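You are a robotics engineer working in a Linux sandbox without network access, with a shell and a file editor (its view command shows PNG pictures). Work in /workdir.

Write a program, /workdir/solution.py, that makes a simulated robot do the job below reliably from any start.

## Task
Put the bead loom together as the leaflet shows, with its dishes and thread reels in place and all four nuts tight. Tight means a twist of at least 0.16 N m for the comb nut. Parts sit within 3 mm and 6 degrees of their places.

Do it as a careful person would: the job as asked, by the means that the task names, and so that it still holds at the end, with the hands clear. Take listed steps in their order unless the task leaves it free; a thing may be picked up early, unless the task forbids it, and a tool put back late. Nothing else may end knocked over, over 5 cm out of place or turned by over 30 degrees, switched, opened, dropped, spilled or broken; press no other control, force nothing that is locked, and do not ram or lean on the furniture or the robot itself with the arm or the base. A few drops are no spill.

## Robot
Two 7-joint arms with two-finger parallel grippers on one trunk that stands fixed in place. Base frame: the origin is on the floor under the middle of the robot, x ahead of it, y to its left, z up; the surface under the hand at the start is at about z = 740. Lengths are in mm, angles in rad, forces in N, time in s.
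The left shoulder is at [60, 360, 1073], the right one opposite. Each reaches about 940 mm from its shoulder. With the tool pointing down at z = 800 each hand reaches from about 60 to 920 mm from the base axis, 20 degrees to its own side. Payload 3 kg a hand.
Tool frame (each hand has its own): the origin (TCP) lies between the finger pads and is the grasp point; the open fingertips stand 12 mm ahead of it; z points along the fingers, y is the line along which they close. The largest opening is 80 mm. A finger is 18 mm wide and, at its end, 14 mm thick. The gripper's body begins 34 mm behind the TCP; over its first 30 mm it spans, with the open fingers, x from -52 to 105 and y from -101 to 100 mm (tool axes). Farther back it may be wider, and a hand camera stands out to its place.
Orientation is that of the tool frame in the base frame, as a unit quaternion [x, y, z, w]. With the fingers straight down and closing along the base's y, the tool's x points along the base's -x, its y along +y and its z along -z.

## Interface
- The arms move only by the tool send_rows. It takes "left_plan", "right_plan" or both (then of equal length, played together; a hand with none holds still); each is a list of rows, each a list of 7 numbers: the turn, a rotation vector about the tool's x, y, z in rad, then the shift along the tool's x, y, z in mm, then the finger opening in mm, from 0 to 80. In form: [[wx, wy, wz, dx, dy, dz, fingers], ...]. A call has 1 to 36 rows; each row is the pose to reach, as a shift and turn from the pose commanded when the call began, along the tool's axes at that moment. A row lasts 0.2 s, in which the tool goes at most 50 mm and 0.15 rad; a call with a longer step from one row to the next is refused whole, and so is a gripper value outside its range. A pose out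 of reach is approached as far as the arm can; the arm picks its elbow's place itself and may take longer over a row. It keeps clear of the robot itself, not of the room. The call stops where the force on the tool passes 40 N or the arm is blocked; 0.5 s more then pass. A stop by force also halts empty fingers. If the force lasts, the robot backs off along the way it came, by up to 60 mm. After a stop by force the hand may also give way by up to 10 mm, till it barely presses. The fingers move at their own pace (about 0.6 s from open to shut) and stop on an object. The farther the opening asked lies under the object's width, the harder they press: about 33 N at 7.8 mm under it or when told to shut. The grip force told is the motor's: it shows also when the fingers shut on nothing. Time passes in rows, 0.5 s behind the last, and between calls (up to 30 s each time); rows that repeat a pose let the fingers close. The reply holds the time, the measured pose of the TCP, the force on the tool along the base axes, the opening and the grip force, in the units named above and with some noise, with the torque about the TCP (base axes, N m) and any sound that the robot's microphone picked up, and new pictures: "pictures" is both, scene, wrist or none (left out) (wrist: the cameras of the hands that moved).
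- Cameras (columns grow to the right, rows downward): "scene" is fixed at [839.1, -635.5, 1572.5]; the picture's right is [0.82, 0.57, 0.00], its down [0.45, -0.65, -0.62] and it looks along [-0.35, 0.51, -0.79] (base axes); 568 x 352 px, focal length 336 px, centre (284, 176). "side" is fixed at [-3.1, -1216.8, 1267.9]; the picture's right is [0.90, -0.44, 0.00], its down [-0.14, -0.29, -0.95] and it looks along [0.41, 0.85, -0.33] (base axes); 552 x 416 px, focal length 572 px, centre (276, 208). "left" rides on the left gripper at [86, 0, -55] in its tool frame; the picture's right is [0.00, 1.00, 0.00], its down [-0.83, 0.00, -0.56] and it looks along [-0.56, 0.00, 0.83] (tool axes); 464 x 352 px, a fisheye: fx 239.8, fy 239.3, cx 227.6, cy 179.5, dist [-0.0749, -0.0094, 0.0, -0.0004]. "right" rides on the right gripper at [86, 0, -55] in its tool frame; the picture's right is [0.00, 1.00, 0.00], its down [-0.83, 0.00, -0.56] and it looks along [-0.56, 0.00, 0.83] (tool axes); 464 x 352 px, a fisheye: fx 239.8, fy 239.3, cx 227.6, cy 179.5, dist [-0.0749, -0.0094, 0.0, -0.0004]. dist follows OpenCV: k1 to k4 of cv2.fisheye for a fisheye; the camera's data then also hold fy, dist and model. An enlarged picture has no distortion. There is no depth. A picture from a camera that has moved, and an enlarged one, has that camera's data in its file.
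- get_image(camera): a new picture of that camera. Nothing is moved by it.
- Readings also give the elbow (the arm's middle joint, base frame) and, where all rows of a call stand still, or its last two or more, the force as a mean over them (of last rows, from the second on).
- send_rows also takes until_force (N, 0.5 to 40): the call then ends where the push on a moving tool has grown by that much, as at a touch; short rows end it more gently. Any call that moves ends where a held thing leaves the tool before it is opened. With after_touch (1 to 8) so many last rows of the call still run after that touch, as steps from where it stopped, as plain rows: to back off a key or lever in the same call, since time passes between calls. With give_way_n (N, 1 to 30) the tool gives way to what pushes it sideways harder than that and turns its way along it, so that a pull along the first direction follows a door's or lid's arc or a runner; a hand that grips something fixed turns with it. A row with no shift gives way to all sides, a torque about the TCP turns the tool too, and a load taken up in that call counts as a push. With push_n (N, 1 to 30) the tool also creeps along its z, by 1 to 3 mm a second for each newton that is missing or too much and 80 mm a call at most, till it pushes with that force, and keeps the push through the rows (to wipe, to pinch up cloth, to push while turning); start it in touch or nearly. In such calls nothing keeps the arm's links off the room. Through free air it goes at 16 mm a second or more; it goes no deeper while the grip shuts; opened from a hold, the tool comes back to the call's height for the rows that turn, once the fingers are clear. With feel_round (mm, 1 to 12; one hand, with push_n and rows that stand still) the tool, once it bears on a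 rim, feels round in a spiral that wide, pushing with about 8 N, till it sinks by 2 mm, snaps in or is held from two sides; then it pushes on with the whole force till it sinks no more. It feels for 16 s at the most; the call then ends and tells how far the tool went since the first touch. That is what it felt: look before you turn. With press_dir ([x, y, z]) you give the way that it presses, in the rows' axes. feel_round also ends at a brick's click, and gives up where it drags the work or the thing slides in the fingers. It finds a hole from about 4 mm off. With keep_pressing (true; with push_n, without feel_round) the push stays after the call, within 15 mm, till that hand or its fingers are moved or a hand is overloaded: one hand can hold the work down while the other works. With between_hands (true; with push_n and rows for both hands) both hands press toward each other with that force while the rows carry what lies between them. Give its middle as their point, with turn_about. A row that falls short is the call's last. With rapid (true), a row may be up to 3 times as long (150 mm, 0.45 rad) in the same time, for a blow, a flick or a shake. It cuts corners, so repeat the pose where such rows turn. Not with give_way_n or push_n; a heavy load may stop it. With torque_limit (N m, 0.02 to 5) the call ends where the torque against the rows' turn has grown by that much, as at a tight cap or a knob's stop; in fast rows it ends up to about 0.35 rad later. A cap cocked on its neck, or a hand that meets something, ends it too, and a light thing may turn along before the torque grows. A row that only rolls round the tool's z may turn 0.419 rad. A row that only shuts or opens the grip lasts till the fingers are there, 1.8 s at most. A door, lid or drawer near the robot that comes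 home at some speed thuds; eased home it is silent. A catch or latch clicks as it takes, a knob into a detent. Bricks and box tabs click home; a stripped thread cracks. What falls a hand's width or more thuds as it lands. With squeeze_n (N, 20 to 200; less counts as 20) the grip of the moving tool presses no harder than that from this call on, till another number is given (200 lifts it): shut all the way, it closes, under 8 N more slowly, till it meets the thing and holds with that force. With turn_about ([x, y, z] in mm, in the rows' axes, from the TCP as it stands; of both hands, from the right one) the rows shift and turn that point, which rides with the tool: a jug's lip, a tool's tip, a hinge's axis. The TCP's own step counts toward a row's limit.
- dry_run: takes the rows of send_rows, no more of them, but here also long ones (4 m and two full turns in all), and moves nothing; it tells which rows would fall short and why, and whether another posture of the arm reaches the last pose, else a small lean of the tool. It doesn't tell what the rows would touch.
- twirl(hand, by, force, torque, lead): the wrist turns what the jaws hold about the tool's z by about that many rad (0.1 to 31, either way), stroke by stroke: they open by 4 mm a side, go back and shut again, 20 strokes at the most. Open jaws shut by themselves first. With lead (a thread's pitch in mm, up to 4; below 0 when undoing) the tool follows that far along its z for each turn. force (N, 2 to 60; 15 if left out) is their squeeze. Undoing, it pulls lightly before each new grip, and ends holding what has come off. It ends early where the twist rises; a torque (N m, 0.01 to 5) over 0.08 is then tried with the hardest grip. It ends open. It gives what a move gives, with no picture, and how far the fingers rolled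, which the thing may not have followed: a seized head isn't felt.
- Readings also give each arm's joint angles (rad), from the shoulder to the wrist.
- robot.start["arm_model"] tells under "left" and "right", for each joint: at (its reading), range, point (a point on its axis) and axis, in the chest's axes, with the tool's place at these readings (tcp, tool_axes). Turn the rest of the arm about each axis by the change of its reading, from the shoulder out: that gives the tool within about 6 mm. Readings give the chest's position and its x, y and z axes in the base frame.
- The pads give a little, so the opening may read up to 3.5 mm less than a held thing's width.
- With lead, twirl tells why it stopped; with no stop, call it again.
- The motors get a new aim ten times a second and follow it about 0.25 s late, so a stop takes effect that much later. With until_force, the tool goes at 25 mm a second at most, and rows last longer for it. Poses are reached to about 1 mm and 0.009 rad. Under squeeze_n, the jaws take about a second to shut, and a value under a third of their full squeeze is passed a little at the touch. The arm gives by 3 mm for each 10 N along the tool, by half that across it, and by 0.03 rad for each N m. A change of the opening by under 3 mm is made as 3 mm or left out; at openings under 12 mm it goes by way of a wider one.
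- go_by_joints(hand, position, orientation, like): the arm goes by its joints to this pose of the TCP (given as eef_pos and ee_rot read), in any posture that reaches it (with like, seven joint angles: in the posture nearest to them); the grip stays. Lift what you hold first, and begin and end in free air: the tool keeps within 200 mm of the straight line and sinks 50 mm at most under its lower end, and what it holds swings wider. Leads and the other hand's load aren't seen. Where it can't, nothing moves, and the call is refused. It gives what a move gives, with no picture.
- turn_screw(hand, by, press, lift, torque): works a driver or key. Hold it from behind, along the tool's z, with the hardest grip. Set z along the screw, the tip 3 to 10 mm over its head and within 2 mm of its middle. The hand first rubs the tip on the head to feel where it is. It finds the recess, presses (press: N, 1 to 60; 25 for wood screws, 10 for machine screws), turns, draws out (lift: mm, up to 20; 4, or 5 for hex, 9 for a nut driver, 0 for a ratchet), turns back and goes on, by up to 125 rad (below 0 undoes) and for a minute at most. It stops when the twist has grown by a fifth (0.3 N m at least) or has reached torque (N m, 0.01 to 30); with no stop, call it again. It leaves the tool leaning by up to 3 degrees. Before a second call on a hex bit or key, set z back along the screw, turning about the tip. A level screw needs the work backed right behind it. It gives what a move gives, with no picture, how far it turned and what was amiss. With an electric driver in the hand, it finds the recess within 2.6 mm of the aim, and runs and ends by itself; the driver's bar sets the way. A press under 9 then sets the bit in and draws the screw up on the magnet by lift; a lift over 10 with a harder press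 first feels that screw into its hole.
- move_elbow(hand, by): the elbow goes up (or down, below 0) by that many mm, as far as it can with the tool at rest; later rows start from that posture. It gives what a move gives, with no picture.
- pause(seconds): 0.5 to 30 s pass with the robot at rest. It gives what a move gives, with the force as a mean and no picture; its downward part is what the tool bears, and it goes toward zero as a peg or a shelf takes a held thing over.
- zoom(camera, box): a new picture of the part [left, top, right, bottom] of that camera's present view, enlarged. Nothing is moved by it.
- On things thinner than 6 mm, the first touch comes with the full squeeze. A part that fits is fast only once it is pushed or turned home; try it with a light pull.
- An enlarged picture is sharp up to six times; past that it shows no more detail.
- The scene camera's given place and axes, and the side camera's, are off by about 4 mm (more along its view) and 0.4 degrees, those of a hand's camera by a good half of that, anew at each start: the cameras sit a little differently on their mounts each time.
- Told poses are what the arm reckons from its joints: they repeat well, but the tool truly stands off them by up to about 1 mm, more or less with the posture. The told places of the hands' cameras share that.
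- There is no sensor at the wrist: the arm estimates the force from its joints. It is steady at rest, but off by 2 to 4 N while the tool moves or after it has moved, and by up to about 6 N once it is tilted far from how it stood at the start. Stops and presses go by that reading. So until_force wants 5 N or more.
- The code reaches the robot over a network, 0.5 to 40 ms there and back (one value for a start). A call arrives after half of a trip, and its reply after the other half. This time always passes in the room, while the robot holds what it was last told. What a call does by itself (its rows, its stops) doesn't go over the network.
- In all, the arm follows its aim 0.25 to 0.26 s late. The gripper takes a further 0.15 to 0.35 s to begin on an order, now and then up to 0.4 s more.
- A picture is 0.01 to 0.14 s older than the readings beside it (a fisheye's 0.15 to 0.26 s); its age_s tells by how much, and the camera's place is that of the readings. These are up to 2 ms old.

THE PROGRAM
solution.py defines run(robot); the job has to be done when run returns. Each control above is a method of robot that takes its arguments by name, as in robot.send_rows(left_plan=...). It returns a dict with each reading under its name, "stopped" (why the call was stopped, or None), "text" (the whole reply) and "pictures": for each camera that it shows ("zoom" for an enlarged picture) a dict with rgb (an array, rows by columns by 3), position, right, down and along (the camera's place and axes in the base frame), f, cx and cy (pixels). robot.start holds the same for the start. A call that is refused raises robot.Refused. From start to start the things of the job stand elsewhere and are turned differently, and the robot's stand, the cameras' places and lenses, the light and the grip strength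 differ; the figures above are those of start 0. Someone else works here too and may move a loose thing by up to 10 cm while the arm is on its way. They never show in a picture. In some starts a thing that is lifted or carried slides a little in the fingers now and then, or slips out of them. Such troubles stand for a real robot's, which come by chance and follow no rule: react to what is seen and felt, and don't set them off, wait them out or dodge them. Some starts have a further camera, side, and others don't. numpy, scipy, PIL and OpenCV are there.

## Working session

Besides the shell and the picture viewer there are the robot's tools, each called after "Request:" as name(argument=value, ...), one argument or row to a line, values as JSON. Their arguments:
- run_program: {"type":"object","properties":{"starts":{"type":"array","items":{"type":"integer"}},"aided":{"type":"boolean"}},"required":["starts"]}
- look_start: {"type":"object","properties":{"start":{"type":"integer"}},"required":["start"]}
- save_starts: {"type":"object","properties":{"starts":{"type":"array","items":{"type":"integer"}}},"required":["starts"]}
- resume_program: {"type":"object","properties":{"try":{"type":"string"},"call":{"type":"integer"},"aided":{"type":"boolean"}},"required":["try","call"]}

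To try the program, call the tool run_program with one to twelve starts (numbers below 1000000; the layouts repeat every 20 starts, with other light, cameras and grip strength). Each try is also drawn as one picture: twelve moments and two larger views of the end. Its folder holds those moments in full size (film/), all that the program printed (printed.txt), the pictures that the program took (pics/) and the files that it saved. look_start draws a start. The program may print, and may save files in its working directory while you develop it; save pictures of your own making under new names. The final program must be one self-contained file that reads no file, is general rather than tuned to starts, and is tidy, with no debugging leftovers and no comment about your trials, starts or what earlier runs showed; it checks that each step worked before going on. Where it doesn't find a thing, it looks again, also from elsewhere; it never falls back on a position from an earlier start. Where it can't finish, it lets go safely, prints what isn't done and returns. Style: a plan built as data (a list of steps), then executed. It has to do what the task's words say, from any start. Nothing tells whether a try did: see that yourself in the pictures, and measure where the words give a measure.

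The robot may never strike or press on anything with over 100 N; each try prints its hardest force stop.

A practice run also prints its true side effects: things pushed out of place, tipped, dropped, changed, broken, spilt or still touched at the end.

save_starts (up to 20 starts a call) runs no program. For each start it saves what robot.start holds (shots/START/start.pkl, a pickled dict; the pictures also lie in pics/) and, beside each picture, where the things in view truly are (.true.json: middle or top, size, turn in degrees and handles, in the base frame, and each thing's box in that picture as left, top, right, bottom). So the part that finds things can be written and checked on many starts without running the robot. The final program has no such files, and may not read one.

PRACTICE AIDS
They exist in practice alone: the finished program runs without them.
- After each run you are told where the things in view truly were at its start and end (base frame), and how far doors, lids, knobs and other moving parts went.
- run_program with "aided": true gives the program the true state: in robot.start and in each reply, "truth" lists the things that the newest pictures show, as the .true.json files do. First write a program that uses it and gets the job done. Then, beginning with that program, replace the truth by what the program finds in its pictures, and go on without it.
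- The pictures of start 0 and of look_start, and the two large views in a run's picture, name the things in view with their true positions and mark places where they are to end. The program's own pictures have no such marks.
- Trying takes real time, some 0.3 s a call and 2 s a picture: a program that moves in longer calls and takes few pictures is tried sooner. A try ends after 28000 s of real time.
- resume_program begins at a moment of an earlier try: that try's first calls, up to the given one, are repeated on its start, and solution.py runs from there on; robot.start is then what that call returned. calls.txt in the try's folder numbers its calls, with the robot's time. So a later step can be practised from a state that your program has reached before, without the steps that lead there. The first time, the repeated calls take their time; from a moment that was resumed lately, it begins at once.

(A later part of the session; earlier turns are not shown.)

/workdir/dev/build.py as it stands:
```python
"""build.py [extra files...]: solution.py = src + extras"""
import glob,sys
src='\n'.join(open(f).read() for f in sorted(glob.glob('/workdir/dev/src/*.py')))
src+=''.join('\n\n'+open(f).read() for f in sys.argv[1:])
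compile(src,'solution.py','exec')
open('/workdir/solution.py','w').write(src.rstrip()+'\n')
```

```bash
cd /workdir; cat dev/src/75_handle.py dev/src/80_plan.py
```

```text
# ------------------------------------------------------------------ handling

PITCH = 0.8  # of the studs' thread
TIGHT, FIRM = 0.18, 0.26  # N m: the twist that a nut has to show, and the most that it is given after that


class Lost(Setback):
    """A part is not where it was thought to be."""

    def __init__(self, part):
        super().__init__(f"the {part.kind.name} has to be looked for")
        self.part = part


def lose(room, part):
    """Forget where the part lies.  Returns the setback that has it looked for."""
    room.parts.remove(part)
    return Lost(part)


def refit(room, part, views):
    """Measure the part anew in views of the place where it should be."""
    shape, others = part.kind.shape, room.things(part, part.frame[:3, 3])
    level = max(part.kind.rests @ part.frame[2, :3]) > np.cos(0.01)
    tilt = 0.002 if level else 0.03
    fit = refine(shape, part.frame, views, others, (2, 2, 1.5, tilt, tilt, 0.03))
    latest = refine(shape, fit.frame, views[-1:], others, (0.3, 0.3, 0.3, 0.002, 0.002, 0.002), (0.6,))
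    if min(fit.share, latest.share + 0.1) < CLEAR_FIT:
        raise lose(room, part)
    part.frame = fit.frame


def take(room, grasp):
    """Look at the part once more, grip it and lift it."""
    arm, part = grasp.arm, grasp.part
    goal = part.frame @ grasp.twin @ grasp.grip
    opening = opening_at(room.relief(without=part), goal, grasp.width)
    points = apply(part.frame, part.kind.shape.corners * (1 + 7 / part.kind.shape.radius))
    room.failed.append((goal, 0.7))  # stands until the grip has worked
    views = [go_and_look(room, arm, points, arm.heading(goal)[1], 0.12, 130 + part.kind.shape.radius, opening)]
    if not travel(room, arm, shifted(goal, Z * HOVER), room.relief(), opening):
        room.failed.append((goal, np.inf))
        raise Setback(f"the {arm.name} hand does not get over the {part.kind.name}")
    refit(room, part, views + [arm.look(points)])
    goal = part.frame @ grasp.twin @ grasp.grip
    arm.move(shifted(goal, Z * (HOVER - 5)))
    if not arm.feel(goal, 9, 5):
        arm.trim(goal)
        arm.set_grip(0)
    if abs(arm.opening - grasp.width + 1) > 3:
        arm.set_grip(opening)
        raise lose(room, part)
    room.failed.pop()
    held = invert(arm.tool) @ part.frame @ grasp.twin
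    held = pose(axes=swing(held[:3, :3] @ grasp.grip[:3, 1], Y)) @ held
    held[1, 3] -= apply(held, grasp.grip[:3, 3])[1]
    room.parts.remove(part)
    arm.load = Load(part.kind, held, grasp.width, part.frame @ grasp.twin)
    arm.move(shifted(arm.aim, Z * 24), 6)


def shove(room, part):
    """Push a part that no grip gets at towards more room, if the fingers get behind it."""
    choice = choose_shove(room, part)
    if choice is None:
        return
    arm, start, push = choice
    if travel(room, arm, shifted(start, Z * HOVER), room.relief(), PLAYS[-1]) and not arm.feel(start, 9, 5):
        if not arm.feel(shifted(start, push + BACKLASH * unit(push)), 9, 3):
            part.frame = shifted(part.frame, push)
        arm.move(shifted(arm.aim, -BACKLASH * unit(push)))


def fit_between_pads(shape, frame, view):
    """The pose of a held part that was at `frame`: as it was, slid downwards, or slid and turned in any way."""
    closing = view.tool[:3, 1]
    down, ray = (unit(way - closing * (way @ closing)) for way in (-Z, frame[:3, 3] - view.eye))
    axes = np.c_[np.cross(closing, down), closing, down]

    def fitted(frames, sideways, downwards, spin):
        spread = (sideways, 0.3, downwards, 0.004, spin, 0.004)
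        return best(refine(shape, start, [view], (), spread, (1.5, 1, 0.6), axes) for start in frames)

    tries = [nudged(frame, np.r_[ray * depth, closing * spin])
             for depth, spin in grid(np.arange(-9, 22, 3), span(0.7, 0.07))]
    across = np.outer(span(18, 0.5), np.cross(closing, ray))
    fits = [(fitted([frame], 0.4, 0.4, 0.006), 0),
            (fitted([shifted(frame, down * depth) for depth in np.arange(1, 24, 1.5)], 0.4, 1, 0.01), 0.3),
            (fitted(search(shape, [view], (), tries, across, 12), 2, 2, 0.07), 0.9)]
    return max(fits, key=lambda entry: entry[0].evidence - entry[1])[0]


def measure_load(arm):
    """See how the part lies in the fingers.  Returns whether that is clear."""
    load, shape = arm.load, arm.load.kind.shape
    if arm.slipped() and arm.holds():
        load.frame, load.width = invert(arm.tool) @ shifted(arm.tool @ load.frame, -18 * Z), arm.opening + 1
    points = apply(arm.tool @ load.frame, shape.corners * (1 + 8 / shape.radius))
    view = arm.look(np.vstack([points, points - 12 * Z]))
    if not arm.holds():
        raise Setback(f"the {load.kind.name} is no longer in the fingers")
    view.blockers = arm.hand()
    fit = fit_between_pads(shape, arm.tool @ load.frame, view)
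    load.frame = invert(arm.tool) @ fit.frame
    return fit.share > 0.55


def fit_board(room, view, place):
    """The board's pose, from it and what is built on it round about a place: nearly as it was, or pushed aside."""
    frame = on_table(room.board)
    others = [(shape, at) for shape, at in room.loose() if norm(at[:3, 3] - place) < 180]
    riders = [(part.kind.shape, invert(room.board) @ part.frame) for part in room.parts
              if part.seated and norm(part.frame[:3, 3] - place) < 130]
    kept = refine(BOARD, frame, [view], others, (2, 2, 0.5, 0.001, 0.001, 0.002), (2.5, 1.5, 1, 0.6), riders=riders)
    pushed = best(refine(BOARD, shifted(frame, by), [view], others, (4, 4, 0.5, 0.001, 0.001, 0.012), riders=riders)
                  for by in grid(span(4, 4), span(4, 4), [0]))
    return pushed if pushed.evidence > kept.evidence + 0.6 else kept


def measure_board(room, arm, seat):
    """Measure the board anew round the seat that the hand is over."""
    place = apply(room.board, seat[:3, 3])
    view = arm.look(np.vstack([around(place, 45), around(np.r_[place[:2], TABLE_Z + BOARD_TOP], 75)]))
    fit = fit_board(room, view, place)
    if fit.share < 0.5:
        room.move_board(sight_board(room, arm))
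        raise Setback("the board had to be found anew")
    room.move_board(fit.frame)


def slide_in(arm, goal, entry):
    """Lower the load until the tool is at `goal`; after a jam, feel for the way in.

    Returns whether it is time to open the fingers: the load is home, or it has slipped from them.
    """
    def done():
        return arm.slipped() or arm.tool[2, 3] - goal[2, 3] < min(3, entry / 2)

    mouth = shifted(goal, Z * (entry + 4))
    if arm.feel(mouth, 9, 5):
        return done()
    arm.trim(mouth)
    for force in (6, 10):
        arm.feel(shifted(arm.aim, Z * (goal[2, 3] - 3 - arm.aim[2, 3])), force)
        if done():
            return True
    if arm.load.jams:
        arm.send([arm.aim] * 3, push_n=8, feel_round=2, press_dir=[*map(float, -arm.aim[2, :3])])
        arm.aim = arm.tool
    return done()


def let_go(room, arm):
    """Open the fingers and draw the hand up.  Returns the part as it was left."""
    part = Part(arm.load.kind, arm.tool @ arm.load.frame)
    arm.set_grip(opening_at(room.relief(), arm.tool, arm.load.width))
    arm.load = None
    room.parts.append(part)
    arm.move(shifted(arm.aim, Z * HOVER), 10)
    return part


def bring(room, arm, goal_options, height):
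    """Carry the load to `height` over its best goal, until it is seen to lie in the fingers as planned.

    Returns the tool's pose at the goal, or None if the load can't be put there as it is held.
    """
    if arm.slipped() and not measure_load(arm):
        return None
    for _ in range(3):
        relief, planned = room.relief(), arm.load.frame
        choice = choose_goal(arm, relief, goal_options, invert(planned), arm.load.width)
        if not choice:
            return None
        if not travel(room, arm, shifted(choice[0], Z * height), relief):
            room.failed.append((choice[0], np.inf))
            continue
        if not measure_load(arm):
            return None
        goal = choice[0] @ planned @ invert(arm.load.frame)
        if norm(goal[:3, 3] - choice[0][:3, 3]) < 2.5 and alike(goal, choice[0]):
            return goal
    return None


def set_down(room, arm):
    """Put the load down on the mat, as near to upright as its hold allows, or else back where it came from."""
    load = arm.load
    for rest in load.kind.rests:
        goal_options = partial(rest_options, room, load.kind, rest)
        choice = choose_goal(arm, room.relief(), goal_options, invert(load.frame), load.width)
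        if choice and travel(room, arm, shifted(choice[0], Z * 25), room.relief()):
            goal = choice[0]
            break
    else:
        goal = load.origin @ invert(load.frame)
        if not travel(room, arm, shifted(goal, Z * 25), room.relief()):
            raise Setback(f"there is no place for the {load.kind.name}")
    room.failed.append((goal, 0.4))
    arm.feel(shifted(goal, -6 * Z), 6, 2)
    if not arm.holds():
        raise Setback(f"the {load.kind.name} is no longer in the fingers")
    return let_go(room, arm)


def at_seat(room, part, seat):
    """Whether the part lies in this seat, well within the limits of 3 mm and 6 degrees."""
    seats = room.board @ seat @ part.kind.twins
    turns = np.array([turn_vector(invert(frame) @ part.frame) for frame in seats])
    tilts = norm(turns[:, :2] if part.kind.round else turns, axis=1)[norm(turns, axis=1) < 0.5]
    return norm(seats[0, :3, 3] - part.frame[:3, 3]) < 2.7 and tilts.min(initial=1) < rad(4.5)


def confirm(room, arm, part, seat):
    """Check by sight that the part has stayed in its seat."""
    shape, others = part.kind.shape, room.things(part, part.frame[:3, 3])
    view = arm.look(apply(part.frame, shape.corners * (1 + 8 / shape.radius)))
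    fit = refine(shape, room.board @ seat, [view], others, (1.5, 1.5, 1.5, 0.02, 0.02, 0.03))
    part.frame = right_way_round(part.kind, fit.frame, [view], others)
    if fit.share < CLEAR_FIT or not at_seat(room, part, seat):
        raise lose(room, part)


def twirl(arm, place, by, torque):
    """Centre the hand on `place` and turn the nut there down its stud.  Returns whether the twist rose to `torque`."""
    goal = pose(place, turn(Z * arm.heading(arm.tool)[1]) @ DOWN)
    arm.move(goal)
    arm.trim(goal)
    reply = arm.read(arm.robot.twirl(hand=arm.name, by=by, force=20, torque=torque, lead=PITCH))
    arm.aim, arm.grip = arm.tool, arm.opening
    return "rose to the torque" in (reply["stopped"] or "")

# ----------------------------------------------------------------- the steps
# A step's action makes one attempt and returns whether the step is done.

def find_loom(room, step):
    """Find the tray with the board on it, measure both hand cameras against that and note what the racks hold."""
    def lay_out(frame):
        room.tray = room.board = frame
        room.parts = [Part(kind, frame @ place) for kind, place in RACKED]

    if room.tray is None:
        lay_out(place_tray(room))
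    lay_out(sight_board(room, room.arms_for(room.tray[:3, 3])[0]))
    for arm in sorted(room.arms, key=lambda arm: arm.parked):
        lay_out(calibrate(room, arm))
    return True


def find_parts(room, step):
    """Note where the loose parts lie; one that does not show now is looked for again when its turn comes."""
    look_for(room, missing(room))
    return True


def missing(room):
    """The kinds of part that the plan needs and that are neither known on the table nor in a hand."""
    known = [thing.kind for thing in room.parts + [arm.load for arm in room.arms if arm.load]]
    return list((Counter(step.kind for step in PLAN if step.action is fit_part) - Counter(known)).elements())


def pick_up(room, parts, seat=None):
    """Take one of the parts so that it can be seated or, failing that, set down in a better position.

    If the hand can get at none of them, a loose neighbour is put out of the way or the part is pushed clear.
    """
    def choose(candidates, goals):
        goals = goals + [partial(rest_options, room, candidates[0].kind, rest) for rest in candidates[0].kind.rests]
        return next(filter(None, (choose_grasp(room, candidates, goal_options) for goal_options in goals)), None)

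    grasp = choose(parts, [] if seat is None else [partial(seat_options, room, parts[0].kind, seat)])
    if grasp:
        take(room, grasp)
        return grasp.arm
    room.failed.clear()
    grasp = next(filter(None, (choose([neighbour], []) for neighbour in crowding(room, parts[0]))), None)
    if grasp:
        take(room, grasp)
        raise lose(room, set_down(room, grasp.arm))
    shove(room, parts[0])
    raise lose(room, parts[0])


def free_nuts(room, step):
    """Move any nut that the built-up loom would box in out onto the open mat."""
    for arm in room.arms:
        if arm.load:
            raise lose(room, set_down(room, arm))
    nuts = [part for part in room.parts if part.kind is step.kind]
    built = [(later.kind.shape, room.board @ later.seat) for later in PLAN if later.action is fit_part]
    for nut in nuts:
        others = [(NUT, other.frame) for other in nuts if other is not nut]
        now = tightness(room, room.things(without=nut), nut.kind, nut.frame)
        if tightness(room, room.fixtures() + built + others, nut.kind, nut.frame) >= max(1.3, now + 0.3):
            raise lose(room, set_down(room, pick_up(room, [nut])))
    return True


def on_the_loom(room, part):
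    """Whether the part lies on the board or leans over it, where it may block a seat."""
    x, y, z = apply(invert(room.board) @ part.frame, part.kind.shape.skin).T
    return ((np.abs(x) < BOARD_X[1]) & (np.abs(y) < BOARD_Y[1]) & (z > BOARD_TOP - 2)).any()


def fit_part(room, step):
    """Get a part of the step's kind into the step's seat."""
    kind, arm = step.kind, next((arm for arm in room.arms if arm.load), None)
    if arm is None:
        loose = [part for part in room.parts if part.kind is kind and not part.seated]
        for part in loose:
            if at_seat(room, part, step.seat):
                part.frame, part.seated = room.board @ step.seat, True
                return True
        if not loose:
            look_for(room, missing(room))
            return False
        arm = pick_up(room, [part for part in loose if on_the_loom(room, part)] or loose, step.seat)
    board = room.board
    fitting = arm.load.kind is kind and arm.load.jams < 3
    goal = bring(room, arm, partial(seat_options, room, kind, step.seat), kind.entry + 22) if fitting else None
    if goal is None:
        raise lose(room, set_down(room, arm))
    measure_board(room, arm, step.seat)
    if not slide_in(arm, room.board @ invert(board) @ goal, kind.entry):
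        arm.load.jams += 1
        raise Setback(f"the {kind.name} did not go in")
    part = let_go(room, arm)
    confirm(room, arm, part, step.seat)
    part.frame, part.seated = room.board @ step.seat, True
    return True


def tighten(room, step):
    """Turn the nut that stands on the step's stud down until it is tight."""
    nut = next((part for part in room.parts if part.kind is step.kind
                and norm(part.frame[:3, 3] - apply(room.board, step.seat[:3, 3])) < NUT_RISE + 3), None)
    if nut is None:
        fit_part(room, replace(step, seat=shifted(step.seat, Z * NUT_RISE)))
        return False
    relief, grip, width = room.relief(without=nut), pose(15 * Z, DOWN), step.kind.grips[0].width
    choices = [(arm, choose_goal(arm, relief, partial(seat_options, room, step.kind, step.seat), grip, width))
               for arm in sorted(room.arms, key=lambda arm: arm.parked)]
    arm = next((arm for arm, choice in choices if choice
                and travel(room, arm, shifted(choice[0], Z * 35), room.relief(), width + PLAYS[0])), None)
    if arm is None:
        raise Setback("no hand gets to the nut")
    measure_board(room, arm, step.seat)
    place = apply(room.board @ step.seat, grip[:3, 3])
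    if arm.feel(pose(place, arm.aim[:3, :3]), 9, 5):
        raise Setback("the fingers met something on their way to the nut")
    if not any(twirl(arm, place, 25, TIGHT) for _ in range(5)):
        raise Setback("the nut does not get tight")
    twirl(arm, place - Z, 1, FIRM)
    arm.move(shifted(arm.aim, Z * HOVER), 10)
    confirm(room, arm, nut, step.seat)
    nut.frame, nut.seated = room.board @ step.seat, True
    return True


def clear_hands(room, step):
    """Put down whatever is still held, and take both hands home."""
    for arm in room.arms:
        if arm.load:
            set_down(room, arm)
        if not arm.parked:
            park(room, arm)
    return True


# ------------------------------------------------------------------ the plan

@dataclass
class Step:
    """One entry of the plan: what to do, with which kind of part and where."""

    title: str
    action: Callable
    kind: Kind = None
    seat: np.ndarray = None  # the part's pose in the board's frame
    attempts: int = 12


def cheek_at(x, y, z):
    """A cheek's pose with its slot towards the nearer end of the board."""
    return pose((x, y, z), np.diag([-np.sign(y), -np.sign(y), 1.0]))


ENDS = (("left", 1), ("right", -1))
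CORNERS = [(f"{row} {end}", x, s) for end, s in ENDS for row, x in (("far", MORTISE_X), ("near", -MORTISE_X))]
CROSSWISE = turn(Y * np.pi / 2)
SLOTS_Y, ROLLER_Z = MORTISE_Y - SLOT_Y, BOARD_TOP + SLOT_FLOOR + 4
STUDS_Y, COMB_Z = MORTISE_Y - STUD_Y, BOARD_TOP + CHEEK_TOP + 6
NUT_Z, NUT_RISE = COMB_Z + 13, 5  # a nut when it is tight, and how much higher its thread takes

# What the tray's racks are made to hold.  Each part is checked by sight before it is taken, and sought if it is gone.
RACKED = [*[(LOOM_CHEEK, cheek_at(*slot)) for slot in RACK_SLOTS],
          *[(WARP_ROLLER, pose((CRADLE_X, ROLLER_Y * s, 32), CROSSWISE)) for s in SIDES],
          *[(WARP_COMB, pose((CRADLE_X, COMB_Y * s, 25))) for s in SIDES]]

PLAN = [
    Step("find the board", find_loom, attempts=3),
    Step("find the loose parts", find_parts, attempts=3),
    *[Step(f"{end} dish", fit_part, BEAD_DISH, pose((RECESS_X, PIN_Y * s, RECESS_FLOOR + 11))) for end, s in ENDS],
    Step("yellow reel on the left pin", fit_part, YELLOW_REEL, pose((PIN_X, PIN_Y, BOARD_TOP + 16.2))),
    Step("green reel on the right pin", fit_part, GREEN_REEL, pose((PIN_X, -PIN_Y, BOARD_TOP + 16.2))),
    Step("nuts out of the loom's way", free_nuts, COMB_NUT),
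    *[Step(f"{corner} cheek", fit_part, LOOM_CHEEK, cheek_at(x, MORTISE_Y * s, BOARD_TOP)) for corner, x, s in CORNERS],
    *[Step(f"{end} roller", fit_part, WARP_ROLLER, pose((0, SLOTS_Y * s, ROLLER_Z), CROSSWISE)) for end, s in ENDS],
    *[Step(f"{end} comb", fit_part, WARP_COMB, pose((0, STUDS_Y * s, COMB_Z))) for end, s in ENDS],
    *[step for corner, x, s in CORNERS for step in (
        Step(f"{corner} nut on its stud", fit_part, COMB_NUT, pose((x, STUDS_Y * s, NUT_Z + NUT_RISE))),
        Step(f"{corner} nut tight", tighten, COMB_NUT, pose((x, STUDS_Y * s, NUT_Z)), attempts=6))],
    Step("hands clear", clear_hands, attempts=3),
]


def recover(room, setback):
    """After a setback: notice a part that has left the fingers, and find a lost part again."""
    for arm in room.arms:
        if arm.load:
            arm.wait(1.5)
            if not arm.holds():
                setback, arm.load = Lost(Part(arm.load.kind, arm.tool @ arm.load.frame)), None
    if isinstance(setback, Lost):
        look_for(room, [setback.part.kind], setback.part)


def carry_out(room, step):
    """Work at the step until it is done or its attempts are used up.  Returns whether it is done."""
    setback = None
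    for _ in range(step.attempts):
        try:
            if setback:
                setback, pending = None, setback
                recover(room, pending)
            if step.action(room, step):
                return True
        except (Setback, room.robot.Refused) as trouble:
            print(f"{step.title}: {trouble}")
            setback = trouble
    return False


def run(robot):
    """Carry out the plan; if a step can't be done, clear the hands and say what is left."""
    room = Room(robot)
    for number, step in enumerate(PLAN):
        if not carry_out(room, step):
            if room.tray is not None:
                carry_out(room, PLAN[-1])
            print("Not done: " + "; ".join(rest.title for rest in PLAN[number:]))
            return
    print("The loom is put together.")
```

```bash
cd /workdir; python dev/build.py; cp -r dev/src dev/src_024; cp solution.py dev/solution_024.py; md5sum solution.py; grep -n -E "open\(|pickle|truth|import " solution.py; python -m pyflakes solution.py 2>&1 | head
```

```text
944d9ad750e713b5b01c3b082b9dfac0  solution.py
7:import itertools
8:from collections import Counter
9:from dataclasses import dataclass, replace
10:from functools import cached_property, partial
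11:from typing import Callable
13:import cv2
14:import numpy as np
15:from scipy.spatial import ConvexHull
16:from scipy.spatial.transform import Rotation
python3.13: No module named pyflakes
```

Request:
run_program(
  starts=[120,121,122,123,124,125,126,127,128,129],
)

```text
start 120: the program ran to its end; ended at 1588 s after 812 calls; force stops 0; side effects: none; picture: runs/024_start120/film.png
truly, at the start (base frame, mm): loom cheek middle [630.0, 153.0, 808.0], turned -90.0 degrees; loom cheek middle [630.0, 253.0, 808.0], turned -90.0 degrees; loom cheek middle [630.0, -282.0, 808.0], turned 90.0 degrees; loom cheek middle [630.0, -382.0, 808.0], turned 90.0 degrees; warp roller middle [475.0, 190.0, 772.0], turned 90.0 degrees; warp comb middle [475.0, 130.0, 768.0], turned -90.0 degrees; bead dish middle [384.0, -47.0, 759.0], turned -101.0 degrees; thread reel middle [505.0, -364.0, 768.0], turned 125.0 degrees; warp roller middle [475.0, -320.0, 772.0], turned 90.0 degrees; warp comb middle [475.0, -260.0, 768.0], turned -90.0 degrees; bead dish middle [672.0, -337.0, 763.0], turned -93.0 degrees; thread reel middle [591.0, 237.0, 768.0], turned 148.0 degrees; comb nut middle [535.0, 245.0, 759.0], turned -44.0 degrees; comb nut middle [396.0, 282.0, 759.0], turned 30.0 degrees; comb nut middle [427.0, -444.0, 751.0], turned 17.0 degrees; comb nut middle [649.0, -464.0, 747.0], turned -150.0 degrees
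truly, at the end (base frame, mm): loom cheek middle [637.0, 63.0, 812.0], turned -90.0 degrees; loom cheek middle [553.0, 63.0, 812.0], turned -91.0 degrees; loom cheek middle [637.0, -192.0, 812.0], turned 89.0 degrees; loom cheek middle [553.0, -192.0, 812.0], turned 89.0 degrees; warp roller middle [595.0, 77.0, 812.0], turned -90.0 degrees; warp comb middle [595.0, 47.0, 851.0], turned -90.0 degrees; bead dish middle [573.0, -31.0, 780.0], turned 16.0 degrees; thread reel middle [633.0, -31.0, 792.0], turned 33.0 degrees; warp roller middle [595.0, -207.0, 812.0], turned 90.0 degrees; warp comb middle [596.0, -177.0, 851.0], turned -89.0 degrees; bead dish middle [573.0, -99.0, 780.0], turned -33.0 degrees; thread reel middle [632.0, -100.0, 792.0], turned 161.0 degrees; comb nut middle [637.0, 47.0, 861.0], turned -124.0 degrees; comb nut middle [553.0, 47.0, 861.0], turned 3.0 degrees; comb nut middle [553.0, -177.0, 861.0], turned 85.0 degrees; comb nut middle [637.0, -177.0, 861.0], turned 168.0 degrees
far left nut on its stud: the comb nut has to be looked for
The loom is put together.

start 121: the program ran to its end; ended at 1546 s after 761 calls; force stops 0; side effects: none; picture: runs/024_start121/film.png
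truly, at the start (base frame, mm): loom cheek middle [730.0, 253.0, 808.0], turned -90.0 degrees; loom cheek middle [730.0, 353.0, 808.0], turned -90.0 degrees; loom cheek middle [730.0, -182.0, 808.0], turned 90.0 degrees; loom cheek middle [730.0, -282.0, 808.0], turned 90.0 degrees; warp roller middle [575.0, 290.0, 772.0], turned 90.0 degrees; warp comb middle [575.0, 230.0, 768.0], turned -90.0 degrees; bead dish middle [470.0, 344.0, 751.0], turned -23.0 degrees; thread reel middle [470.0, -325.0, 756.0], turned 141.0 degrees; warp roller middle [575.0, -220.0, 772.0], turned 90.0 degrees; warp comb middle [575.0, -160.0, 768.0], turned -90.0 degrees; bead dish middle [480.0, 45.0, 758.0], turned 70.0 degrees; thread reel middle [595.0, -96.0, 768.0], turned 74.0 degrees; comb nut middle [567.0, 430.0, 747.0], turned 151.0 degrees; comb nut middle [805.0, 377.0, 747.0], turned -158.0 degrees; comb nut middle [530.0, -75.0, 759.0], turned -71.0 degrees; comb nut middle [672.0, -222.0, 759.0], turned -88.0 degrees
truly, at the end (base frame, mm): loom cheek middle [737.0, 163.0, 812.0], turned -90.0 degrees; loom cheek middle [653.0, 163.0, 812.0], turned -91.0 degrees; loom cheek middle [737.0, -92.0, 812.0], turned 90.0 degrees; loom cheek middle [653.0, -92.0, 812.0], turned 89.0 degrees; warp roller middle [695.0, 177.0, 812.0], turned 90.0 degrees; warp comb middle [695.0, 147.0, 851.0], turned -90.0 degrees; bead dish middle [673.0, 1.0, 780.0], turned -158.0 degrees; thread reel middle [733.0, 69.0, 792.0], turned -45.0 degrees; warp roller middle [696.0, -107.0, 812.0], turned 90.0 degrees; warp comb middle [695.0, -77.0, 851.0], turned -90.0 degrees; bead dish middle [674.0, 69.0, 780.0], turned -171.0 degrees; thread reel middle [733.0, 1.0, 792.0], turned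 89.0 degrees; comb nut middle [653.0, 147.0, 861.0], turned -164.0 degrees; comb nut middle [653.0, -77.0, 861.0], turned 143.0 degrees; comb nut middle [737.0, 147.0, 861.0], turned -55.0 degrees; comb nut middle [737.0, -77.0, 861.0], turned -115.0 degrees
The loom is put together.

start 122: the program ran to its end; ended at 1535 s after 736 calls; force stops 0; side effects: none; picture: runs/024_start122/film.png
truly, at the start (base frame, mm): loom cheek middle [580.0, 153.0, 808.0], turned -90.0 degrees; loom cheek middle [580.0, 253.0, 808.0], turned -90.0 degrees; loom cheek middle [580.0, -282.0, 808.0], turned 90.0 degrees; loom cheek middle [580.0, -382.0, 808.0], turned 90.0 degrees; warp roller middle [425.0, 190.0, 772.0], turned 90.0 degrees; warp comb middle [425.0, 130.0, 768.0], turned -90.0 degrees; bead dish middle [317.0, -223.0, 751.0], turned 59.0 degrees; thread reel middle [426.0, 67.0, 768.0], turned 40.0 degrees; warp roller middle [425.0, -320.0, 772.0], turned 90.0 degrees; warp comb middle [425.0, -260.0, 768.0], turned -90.0 degrees; bead dish middle [320.0, 49.0, 751.0], turned -53.0 degrees; thread reel middle [453.0, 359.0, 756.0], turned 36.0 degrees; comb nut middle [310.0, 125.0, 747.0], turned -43.0 degrees; comb nut middle [529.0, 349.0, 747.0], turned -55.0 degrees; comb nut middle [666.0, -369.0, 747.0], turned -105.0 degrees; comb nut middle [526.0, -348.0, 759.0], turned -8.0 degrees
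truly, at the end (base frame, mm): loom cheek middle [587.0, 63.0, 812.0], turned -90.0 degrees; loom cheek middle [503.0, 63.0, 812.0], turned -91.0 degrees; loom cheek middle [587.0, -192.0, 812.0], turned 89.0 degrees; loom cheek middle [503.0, -192.0, 812.0], turned 89.0 degrees; warp roller middle [545.0, 77.0, 812.0], turned 90.0 degrees; warp comb middle [545.0, 47.0, 851.0], turned 91.0 degrees; bead dish middle [523.0, -99.0, 780.0], turned 178.0 degrees; thread reel middle [582.0, -30.0, 792.0], turned -20.0 degrees; warp roller middle [545.0, -207.0, 812.0], turned 90.0 degrees; warp comb middle [545.0, -177.0, 851.0], turned -89.0 degrees; bead dish middle [523.0, -31.0, 780.0], turned -174.0 degrees; thread reel middle [582.0, -99.0, 792.0], turned -84.0 degrees; comb nut middle [503.0, 47.0, 861.0], turned 168.0 degrees; comb nut middle [587.0, 47.0, 861.0], turned -53.0 degrees; comb nut middle [503.0, -177.0, 861.0], turned -73.0 degrees; comb nut middle [587.0, -177.0, 861.0], turned 25.0 degrees
The loom is put together.

start 123: the program ran to its end; ended at 1679 s after 796 calls; force stops 0; side effects: none; picture: runs/024_start123/film.png
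truly, at the start (base frame, mm): loom cheek middle [580.0, 202.0, 808.0], turned -90.0 degrees; loom cheek middle [580.0, 302.0, 808.0], turned -90.0 degrees; loom cheek middle [580.0, -232.0, 808.0], turned 90.0 degrees; loom cheek middle [580.0, -332.0, 808.0], turned 90.0 degrees; warp roller middle [425.0, 240.0, 772.0], turned 90.0 degrees; warp comb middle [425.0, 180.0, 768.0], turned -90.0 degrees; bead dish middle [358.0, -26.0, 763.0], turned 171.0 degrees; thread reel middle [307.0, -263.0, 753.0], turned -90.0 degrees; warp roller middle [425.0, -270.0, 772.0], turned 90.0 degrees; warp comb middle [425.0, -210.0, 768.0], turned -90.0 degrees; bead dish middle [322.0, -144.0, 757.0], turned 47.0 degrees; thread reel middle [418.0, -136.0, 768.0], turned 82.0 degrees; comb nut middle [671.0, 234.0, 747.0], turned -112.0 degrees; comb nut middle [586.0, 368.0, 751.0], turned -177.0 degrees; comb nut middle [660.0, -358.0, 747.0], turned 74.0 degrees; comb nut middle [315.0, -375.0, 747.0], turned -58.0 degrees
truly, at the end (base frame, mm): loom cheek middle [587.0, 113.0, 812.0], turned -90.0 degrees; loom cheek middle [503.0, 112.0, 812.0], turned -91.0 degrees; loom cheek middle [587.0, -143.0, 812.0], turned 89.0 degrees; loom cheek middle [503.0, -143.0, 812.0], turned 89.0 degrees; warp roller middle [546.0, 127.0, 812.0], turned 90.0 degrees; warp comb middle [545.0, 97.0, 851.0], turned -90.0 degrees; bead dish middle [523.0, 19.0, 780.0], turned -160.0 degrees; thread reel middle [583.0, 19.0, 792.0], turned -114.0 degrees; warp roller middle [545.0, -157.0, 812.0], turned 90.0 degrees; warp comb middle [545.0, -127.0, 851.0], turned -90.0 degrees; bead dish middle [524.0, -50.0, 780.0], turned 166.0 degrees; thread reel middle [584.0, -49.0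, 792.0], turned 156.0 degrees; comb nut middle [587.0, 97.0, 861.0], turned -98.0 degrees; comb nut middle [503.0, -127.0, 861.0], turned 59.0 degrees; comb nut middle [503.0, 97.0, 861.0], turned 136.0 degrees; comb nut middle [587.0, -127.0, 861.0], turned 63.0 degrees
yellow reel on the left pin: the yellow reel has to be looked for
near right nut on its stud: the comb nut has to be looked for
The loom is put together.

start 124: the program ran to its end; ended at 1664 s after 793 calls; force stops 0; side effects: none; picture: runs/024_start124/film.png
truly, at the start (base frame, mm): loom cheek middle [530.0, 153.0, 808.0], turned -90.0 degrees; loom cheek middle [530.0, 253.0, 808.0], turned -90.0 degrees; loom cheek middle [530.0, -282.0, 808.0], turned 90.0 degrees; loom cheek middle [530.0, -382.0, 808.0], turned 90.0 degrees; warp roller middle [375.0, 190.0, 772.0], turned 90.0 degrees; warp comb middle [375.0, 130.0, 768.0], turned -90.0 degrees; bead dish middle [305.0, -99.0, 763.0], turned 98.0 degrees; thread reel middle [498.0, -461.0, 756.0], turned -65.0 degrees; warp roller middle [375.0, -320.0, 772.0], turned 90.0 degrees; warp comb middle [375.0, -260.0, 768.0], turned -90.0 degrees; bead dish middle [477.0, -294.0, 763.0], turned -155.0 degrees; thread reel middle [272.0, 259.0, 756.0], turned -132.0 degrees; comb nut middle [285.0, 95.0, 750.0], turned -28.0 degrees; comb nut middle [519.0, 341.0, 747.0], turned -43.0 degrees; comb nut middle [565.0, -421.0, 759.0], turned -141.0 degrees; comb nut middle [588.0, -348.0, 751.0], turned -97.0 degrees
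truly, at the end (base frame, mm): loom cheek middle [537.0, 63.0, 812.0], turned -91.0 degrees; loom cheek middle [453.0, 63.0, 812.0], turned -91.0 degrees; loom cheek middle [537.0, -192.0, 812.0], turned 89.0 degrees; loom cheek middle [453.0, -192.0, 812.0], turned 89.0 degrees; warp roller middle [495.0, 77.0, 812.0], turned 90.0 degrees; warp comb middle [495.0, 47.0, 851.0], turned 90.0 degrees; bead dish middle [473.0, -31.0, 780.0], turned 142.0 degrees; thread reel middle [533.0, -30.0, 792.0], turned -141.0 degrees; warp roller middle [495.0, -207.0, 812.0], turned 90.0 degrees; warp comb middle [495.0, -177.0, 851.0], turned -89.0 degrees; bead dish middle [473.0, -99.0, 780.0], turned 85.0 degrees; thread reel middle [533.0, -99.0, 792.0], turned 76.0 degrees; comb nut middle [537.0, -177.0, 861.0], turned -77.0 degrees; comb nut middle [537.0, 47.0, 861.0], turned -57.0 degrees; comb nut middle [453.0, 47.0, 861.0], turned -35.0 degrees; comb nut middle [453.0, -177.0, 861.0], turned 116.0 degrees
near right nut on its stud: the comb nut has to be looked for
The loom is put together.

start 125: the program ran to its end; ended at 1651 s after 826 calls; force stops 0; side effects: none; picture: runs/024_start125/film.png
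truly, at the start (base frame, mm): loom cheek middle [580.0, 253.0, 808.0], turned -90.0 degrees; loom cheek middle [580.0, 353.0, 808.0], turned -90.0 degrees; loom cheek middle [580.0, -182.0, 808.0], turned 90.0 degrees; loom cheek middle [580.0, -282.0, 808.0], turned 90.0 degrees; warp roller middle [425.0, 290.0, 772.0], turned 90.0 degrees; warp comb middle [425.0, 230.0, 768.0], turned -90.0 degrees; bead dish middle [406.0, 10.0, 763.0], turned 46.0 degrees; thread reel middle [365.0, -297.0, 768.0], turned -151.0 degrees; warp roller middle [425.0, -220.0, 772.0], turned 90.0 degrees; warp comb middle [425.0, -160.0, 768.0], turned -90.0 degrees; bead dish middle [336.0, 181.0, 760.0], turned -7.0 degrees; thread reel middle [324.0, 265.0, 756.0], turned -161.0 degrees; comb nut middle [404.0, 134.0, 759.0], turned 160.0 degrees; comb nut middle [452.0, 193.0, 759.0], turned -18.0 degrees; comb nut middle [541.0, -217.0, 759.0], turned 120.0 degrees; comb nut middle [359.0, -81.0, 759.0], turned -159.0 degrees
truly, at the end (base frame, mm): loom cheek middle [587.0, 163.0, 812.0], turned -91.0 degrees; loom cheek middle [503.0, 163.0, 812.0], turned -91.0 degrees; loom cheek middle [587.0, -92.0, 812.0], turned 90.0 degrees; loom cheek middle [503.0, -92.0, 812.0], turned 89.0 degrees; warp roller middle [545.0, 177.0, 812.0], turned -90.0 degrees; warp comb middle [545.0, 147.0, 851.0], turned -90.0 degrees; bead dish middle [523.0, 69.0, 780.0], turned 75.0 degrees; thread reel middle [583.0, 70.0, 792.0], turned -92.0 degrees; warp roller middle [546.0, -106.0, 812.0], turned 90.0 degrees; warp comb middle [546.0, -77.0, 851.0], turned -89.0 degrees; bead dish middle [523.0, 2.0, 780.0], turned -127.0 degrees; thread reel middle [583.0, 2.0, 792.0],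 turned 123.0 degrees; comb nut middle [503.0, 147.0, 861.0], turned -120.0 degrees; comb nut middle [503.0, -77.0, 861.0], turned -65.0 degrees; comb nut middle [587.0, 147.0, 861.0], turned 76.0 degrees; comb nut middle [587.0, -77.0, 861.0], turned -157.0 degrees
nuts out of the loom's way: the comb nut has to be looked for
near left cheek: the loom cheek did not go in
The loom is put together.

start 126: the program ran to its end; ended at 1600 s after 755 calls; force stops 0; side effects: none; picture: runs/024_start126/film.png
truly, at the start (base frame, mm): loom cheek middle [530.0, 252.0, 808.0], turned -90.0 degrees; loom cheek middle [530.0, 352.0, 808.0], turned -90.0 degrees; loom cheek middle [530.0, -182.0, 808.0], turned 90.0 degrees; loom cheek middle [530.0, -282.0, 808.0], turned 90.0 degrees; warp roller middle [375.0, 290.0, 772.0], turned 90.0 degrees; warp comb middle [375.0, 230.0, 768.0], turned -90.0 degrees; bead dish middle [273.0, 7.0, 757.0], turned -71.0 degrees; thread reel middle [275.0, -254.0, 756.0], turned 103.0 degrees; warp roller middle [375.0, -220.0, 772.0], turned 90.0 degrees; warp comb middle [375.0, -160.0, 768.0], turned -90.0 degrees; bead dish middle [284.0, -105.0, 759.0], turned -173.0 degrees; thread reel middle [297.0, 174.0, 768.0], turned 10.0 degrees; comb nut middle [304.0, 119.0, 759.0], turned -156.0 degrees; comb nut middle [354.0, 69.0, 759.0], turned 111.0 degrees; comb nut middle [467.0, -275.0, 759.0], turned 59.0 degrees; comb nut middle [614.0, -284.0, 747.0], turned 6.0 degrees
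truly, at the end (base frame, mm): loom cheek middle [537.0, 163.0, 812.0], turned -90.0 degrees; loom cheek middle [453.0, 163.0, 812.0], turned -91.0 degrees; loom cheek middle [537.0, -92.0, 812.0], turned 89.0 degrees; loom cheek middle [453.0, -92.0, 812.0], turned 89.0 degrees; warp roller middle [495.0, 177.0, 812.0], turned 90.0 degrees; warp comb middle [495.0, 148.0, 851.0], turned -90.0 degrees; bead dish middle [473.0, 70.0, 780.0], turned 170.0 degrees; thread reel middle [533.0, 70.0, 792.0], turned -168.0 degrees; warp roller middle [495.0, -107.0, 812.0], turned -90.0 degrees; warp comb middle [495.0, -77.0, 851.0], turned 90.0 degrees; bead dish middle [473.0, 1.0, 780.0], turned -55.0 degrees; thread reel middle [533.0, 2.0, 792.0], turned -67.0 degrees; comb nut middle [453.0, 147.0, 861.0], turned 175.0 degrees; comb nut middle [537.0, 147.0, 861.0], turned 155.0 degrees; comb nut middle [453.0, -77.0, 861.0], turned 89.0 degrees; comb nut middle [537.0, -77.0, 861.0], turned 37.0 degrees
The loom is put together.

start 127: the program ran to its end; ended at 1624 s after 771 calls; force stops 0; side effects: none; picture: runs/024_start127/film.png
truly, at the start (base frame, mm): loom cheek middle [580.0, 153.0, 808.0], turned -90.0 degrees; loom cheek middle [580.0, 253.0, 808.0], turned -90.0 degrees; loom cheek middle [580.0, -282.0, 808.0], turned 90.0 degrees; loom cheek middle [580.0, -382.0, 808.0], turned 90.0 degrees; warp roller middle [425.0, 190.0, 772.0], turned 90.0 degrees; warp comb middle [425.0, 130.0, 768.0], turned -90.0 degrees; bead dish middle [320.0, 65.0, 751.0], turned -146.0 degrees; thread reel middle [309.0, -45.0, 756.0], turned -134.0 degrees; warp roller middle [425.0, -320.0, 772.0], turned 90.0 degrees;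 warp comb middle [425.0, -260.0, 768.0], turned -90.0 degrees; bead dish middle [323.0, -134.0, 757.0], turned -63.0 degrees; thread reel middle [526.0, 145.0, 768.0], turned -12.0 degrees; comb nut middle [455.0, 51.0, 759.0], turned -32.0 degrees; comb nut middle [651.0, 186.0, 747.0], turned 21.0 degrees; comb nut middle [648.0, -360.0, 747.0], turned 114.0 degrees; comb nut middle [313.0, -430.0, 747.0], turned -5.0 degrees
truly, at the end (base frame, mm): loom cheek middle [587.0, 63.0, 812.0], turned -91.0 degrees; loom cheek middle [503.0, 63.0, 812.0], turned -91.0 degrees; loom cheek middle [587.0, -192.0, 812.0], turned 89.0 degrees; loom cheek middle [503.0, -192.0, 812.0], turned 89.0 degrees; warp roller middle [546.0, 77.0, 812.0], turned 90.0 degrees; warp comb middle [545.0, 47.0, 851.0], turned 91.0 degrees; bead dish middle [524.0, -31.0, 780.0], turned 96.0 degrees; thread reel middle [583.0, -31.0, 792.0], turned 4.0 degrees; warp roller middle [545.0, -207.0, 812.0], turned 90.0 degrees; warp comb middle [546.0, -177.0, 851.0], turned -90.0 degrees; bead dish middle [523.0, -98.0, 780.0], turned 60.0 degrees; thread reel middle [584.0, -99.0, 792.0], turned 121.0 degrees; comb nut middle [503.0, 47.0, 861.0], turned 14.0 degrees; comb nut middle [587.0, 47.0, 861.0], turned -68.0 degrees; comb nut middle [587.0, -177.0, 861.0], turned 158.0 degrees; comb nut middle [503.0, -177.0, 861.0], turned 0.0 degrees
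near right nut on its stud: the right arm did not get where it should: stopped in row 4 (right hand): the held thing left the tool; the commanded pose is now the measured one
The loom is put together.

start 128: the program ran to its end; ended at 1635 s after 818 calls; force stops 0; side effects: none; picture: runs/024_start128/film.png
truly, at the start (base frame, mm): loom cheek middle [630.0, 152.0, 808.0], turned -90.0 degrees; loom cheek middle [630.0, 252.0, 808.0], turned -90.0 degrees; loom cheek middle [630.0, -282.0, 808.0], turned 90.0 degrees; loom cheek middle [630.0, -382.0, 808.0], turned 90.0 degrees; warp roller middle [475.0, 190.0, 772.0], turned 90.0 degrees; warp comb middle [475.0, 130.0, 768.0], turned -90.0 degrees; bead dish middle [427.0, 283.0, 763.0], turned -38.0 degrees; thread reel middle [456.0, -153.0, 768.0], turned 39.0 degrees; warp roller middle [475.0, -320.0, 772.0], turned 90.0 degrees; warp comb middle [475.0, -260.0, 768.0], turned -90.0 degrees; bead dish middle [373.0, -9.0, 751.0], turned -166.0 degrees; thread reel middle [489.0, 258.0, 768.0], turned -2.0 degrees; comb nut middle [385.0, 188.0, 750.0], turned -96.0 degrees; comb nut middle [574.0, 135.0, 759.0], turned -3.0 degrees; comb nut middle [414.0, -462.0, 747.0], turned -148.0 degrees; comb nut middle [376.0, -413.0, 747.0], turned 39.0 degrees
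truly, at the end (base frame, mm): loom cheek middle [637.0, 62.0, 812.0], turned -91.0 degrees; loom cheek middle [553.0, 62.0, 812.0], turned -91.0 degrees; loom cheek middle [636.0, -193.0, 812.0], turned 90.0 degrees; loom cheek middle [553.0, -193.0, 812.0], turned 89.0 degrees; warp roller middle [596.0, 77.0, 812.0], turned -90.0 degrees; warp comb middle [595.0, 47.0, 851.0], turned -90.0 degrees; bead dish middle [573.0, -99.0, 780.0], turned -83.0 degrees; thread reel middle [634.0, -31.0, 792.0], turned -6.0 degrees; warp roller middle [595.0, -207.0, 812.0], turned 90.0 degrees; warp comb middle [595.0, -178.0, 851.0], turned -90.0 degrees; bead dish middle [573.0, -32.0, 780.0], turned -106.0 degrees; thread reel middle [633.0, -99.0, 792.0], turned 57.0 degrees; comb nut middle [553.0, -177.0, 861.0], turned 137.0 degrees; comb nut middle [637.0, 47.0, 861.0], turned 13.0 degrees; comb nut middle [553.0, 47.0, 861.0], turned -179.0 degrees; comb nut middle [637.0, -177.0, 861.0], turned 102.0 degrees
far right cheek: the loom cheek did not go in
far right cheek: the loom cheek did not go in
The loom is put together.

start 129: the program ran to its end; ended at 1588 s after 776 calls; force stops 0; side effects: none; picture: runs/024_start129/film.png
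truly, at the start (base frame, mm): loom cheek middle [630.0, 152.0, 808.0], turned -90.0 degrees; loom cheek middle [630.0, 252.0, 808.0], turned -90.0 degrees; loom cheek middle [630.0, -282.0, 808.0], turned 90.0 degrees; loom cheek middle [630.0, -382.0, 808.0], turned 90.0 degrees; warp roller middle [475.0, 190.0, 772.0], turned 90.0 degrees; warp comb middle [475.0, 130.0, 768.0], turned -90.0 degrees; bead dish middle [383.0, -214.0, 759.0], turned -12.0 degrees; thread reel middle [401.0, -449.0, 756.0], turned -54.0 degrees; warp roller middle [475.0, -320.0, 772.0], turned 90.0 degrees; warp comb middle [475.0, -260.0, 768.0], turned -90.0 degrees; bead dish middle [470.0, -405.0, 763.0], turned 42.0 degrees; thread reel middle [408.0, -57.0, 768.0], turned -17.0 degrees; comb nut middle [492.0, 315.0, 750.0], turned 9.0 degrees; comb nut middle [385.0, 125.0, 750.0], turned 61.0 degrees; comb nut middle [578.0, -334.0, 759.0], turned -112.0 degrees; comb nut middle [370.0, -114.0, 747.0], turned -61.0 degrees
truly, at the end (base frame, mm): loom cheek middle [637.0, 63.0, 812.0], turned -91.0 degrees; loom cheek middle [553.0, 62.0, 812.0], turned -91.0 degrees; loom cheek middle [637.0, -192.0, 812.0], turned 90.0 degrees; loom cheek middle [553.0, -193.0, 812.0], turned 89.0 degrees; warp roller middle [595.0, 77.0, 812.0], turned 90.0 degrees; warp comb middle [595.0, 47.0, 851.0], turned -90.0 degrees; bead dish middle [573.0, -31.0, 780.0], turned 110.0 degrees; thread reel middle [632.0, -31.0, 792.0], turned -99.0 degrees; warp roller middle [596.0, -207.0, 812.0], turned 90.0 degrees; warp comb middle [595.0, -177.0, 851.0], turned -89.0 degrees; bead dish middle [573.0, -100.0, 780.0], turned 56.0 degrees; thread reel middle [632.0, -100.0, 792.0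], turned -77.0 degrees; comb nut middle [553.0, -177.0, 861.0], turned -105.0 degrees; comb nut middle [637.0, -177.0, 861.0], turned -81.0 degrees; comb nut middle [552.0, 47.0, 861.0], turned -69.0 degrees; comb nut middle [637.0, 47.0, 861.0], turned 28.0 degrees
near right cheek: the loom cheek did not go in
The loom is put together.
```

```bash
cd /workdir; md5sum solution.py; ls runs/024_start127; head -3 runs/024_start127/calls.txt | cut -c1-300; for s in 120 121 122 123 124 125 126 127 128 129; do echo "== $s twirls: $(grep -c twirl runs/024_start$s/calls.txt)"; done; grep -n twirl runs/024_start127/calls.txt | cut -c1-330
```

```text
944d9ad750e713b5b01c3b082b9dfac0  solution.py
calls.txt
film
film.png
pics
printed.txt
solution.py
1 0.9 s dry_run
2 3.2 s send_rows
3 4.4 s go_by_joints
== 120 twirls: 16
== 121 twirls: 16
== 122 twirls: 16
== 123 twirls: 16
== 124 twirls: 16
== 125 twirls: 16
== 126 twirls: 16
== 127 twirls: 16
== 128 twirls: 16
== 129 twirls: 16
562:562 765.7 s twirl
567:567 832.6 s twirl
569:569 867.4 s twirl
571:571 882.9 s twirl
610:610 988.9 s twirl
613:613 1051.8 s twirl
618:618 1088.7 s twirl
624:624 1106.2 s twirl
670:670 1222.2 s twirl
676:676 1288.7 s twirl
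678:678 1323.2 s twirl
680:680 1339.3 s twirl
754:754 1498.2 s twirl
756:756 1561.0 s twirl
762:762 1601.2 s twirl
765:765 1617.5 s twirl
```

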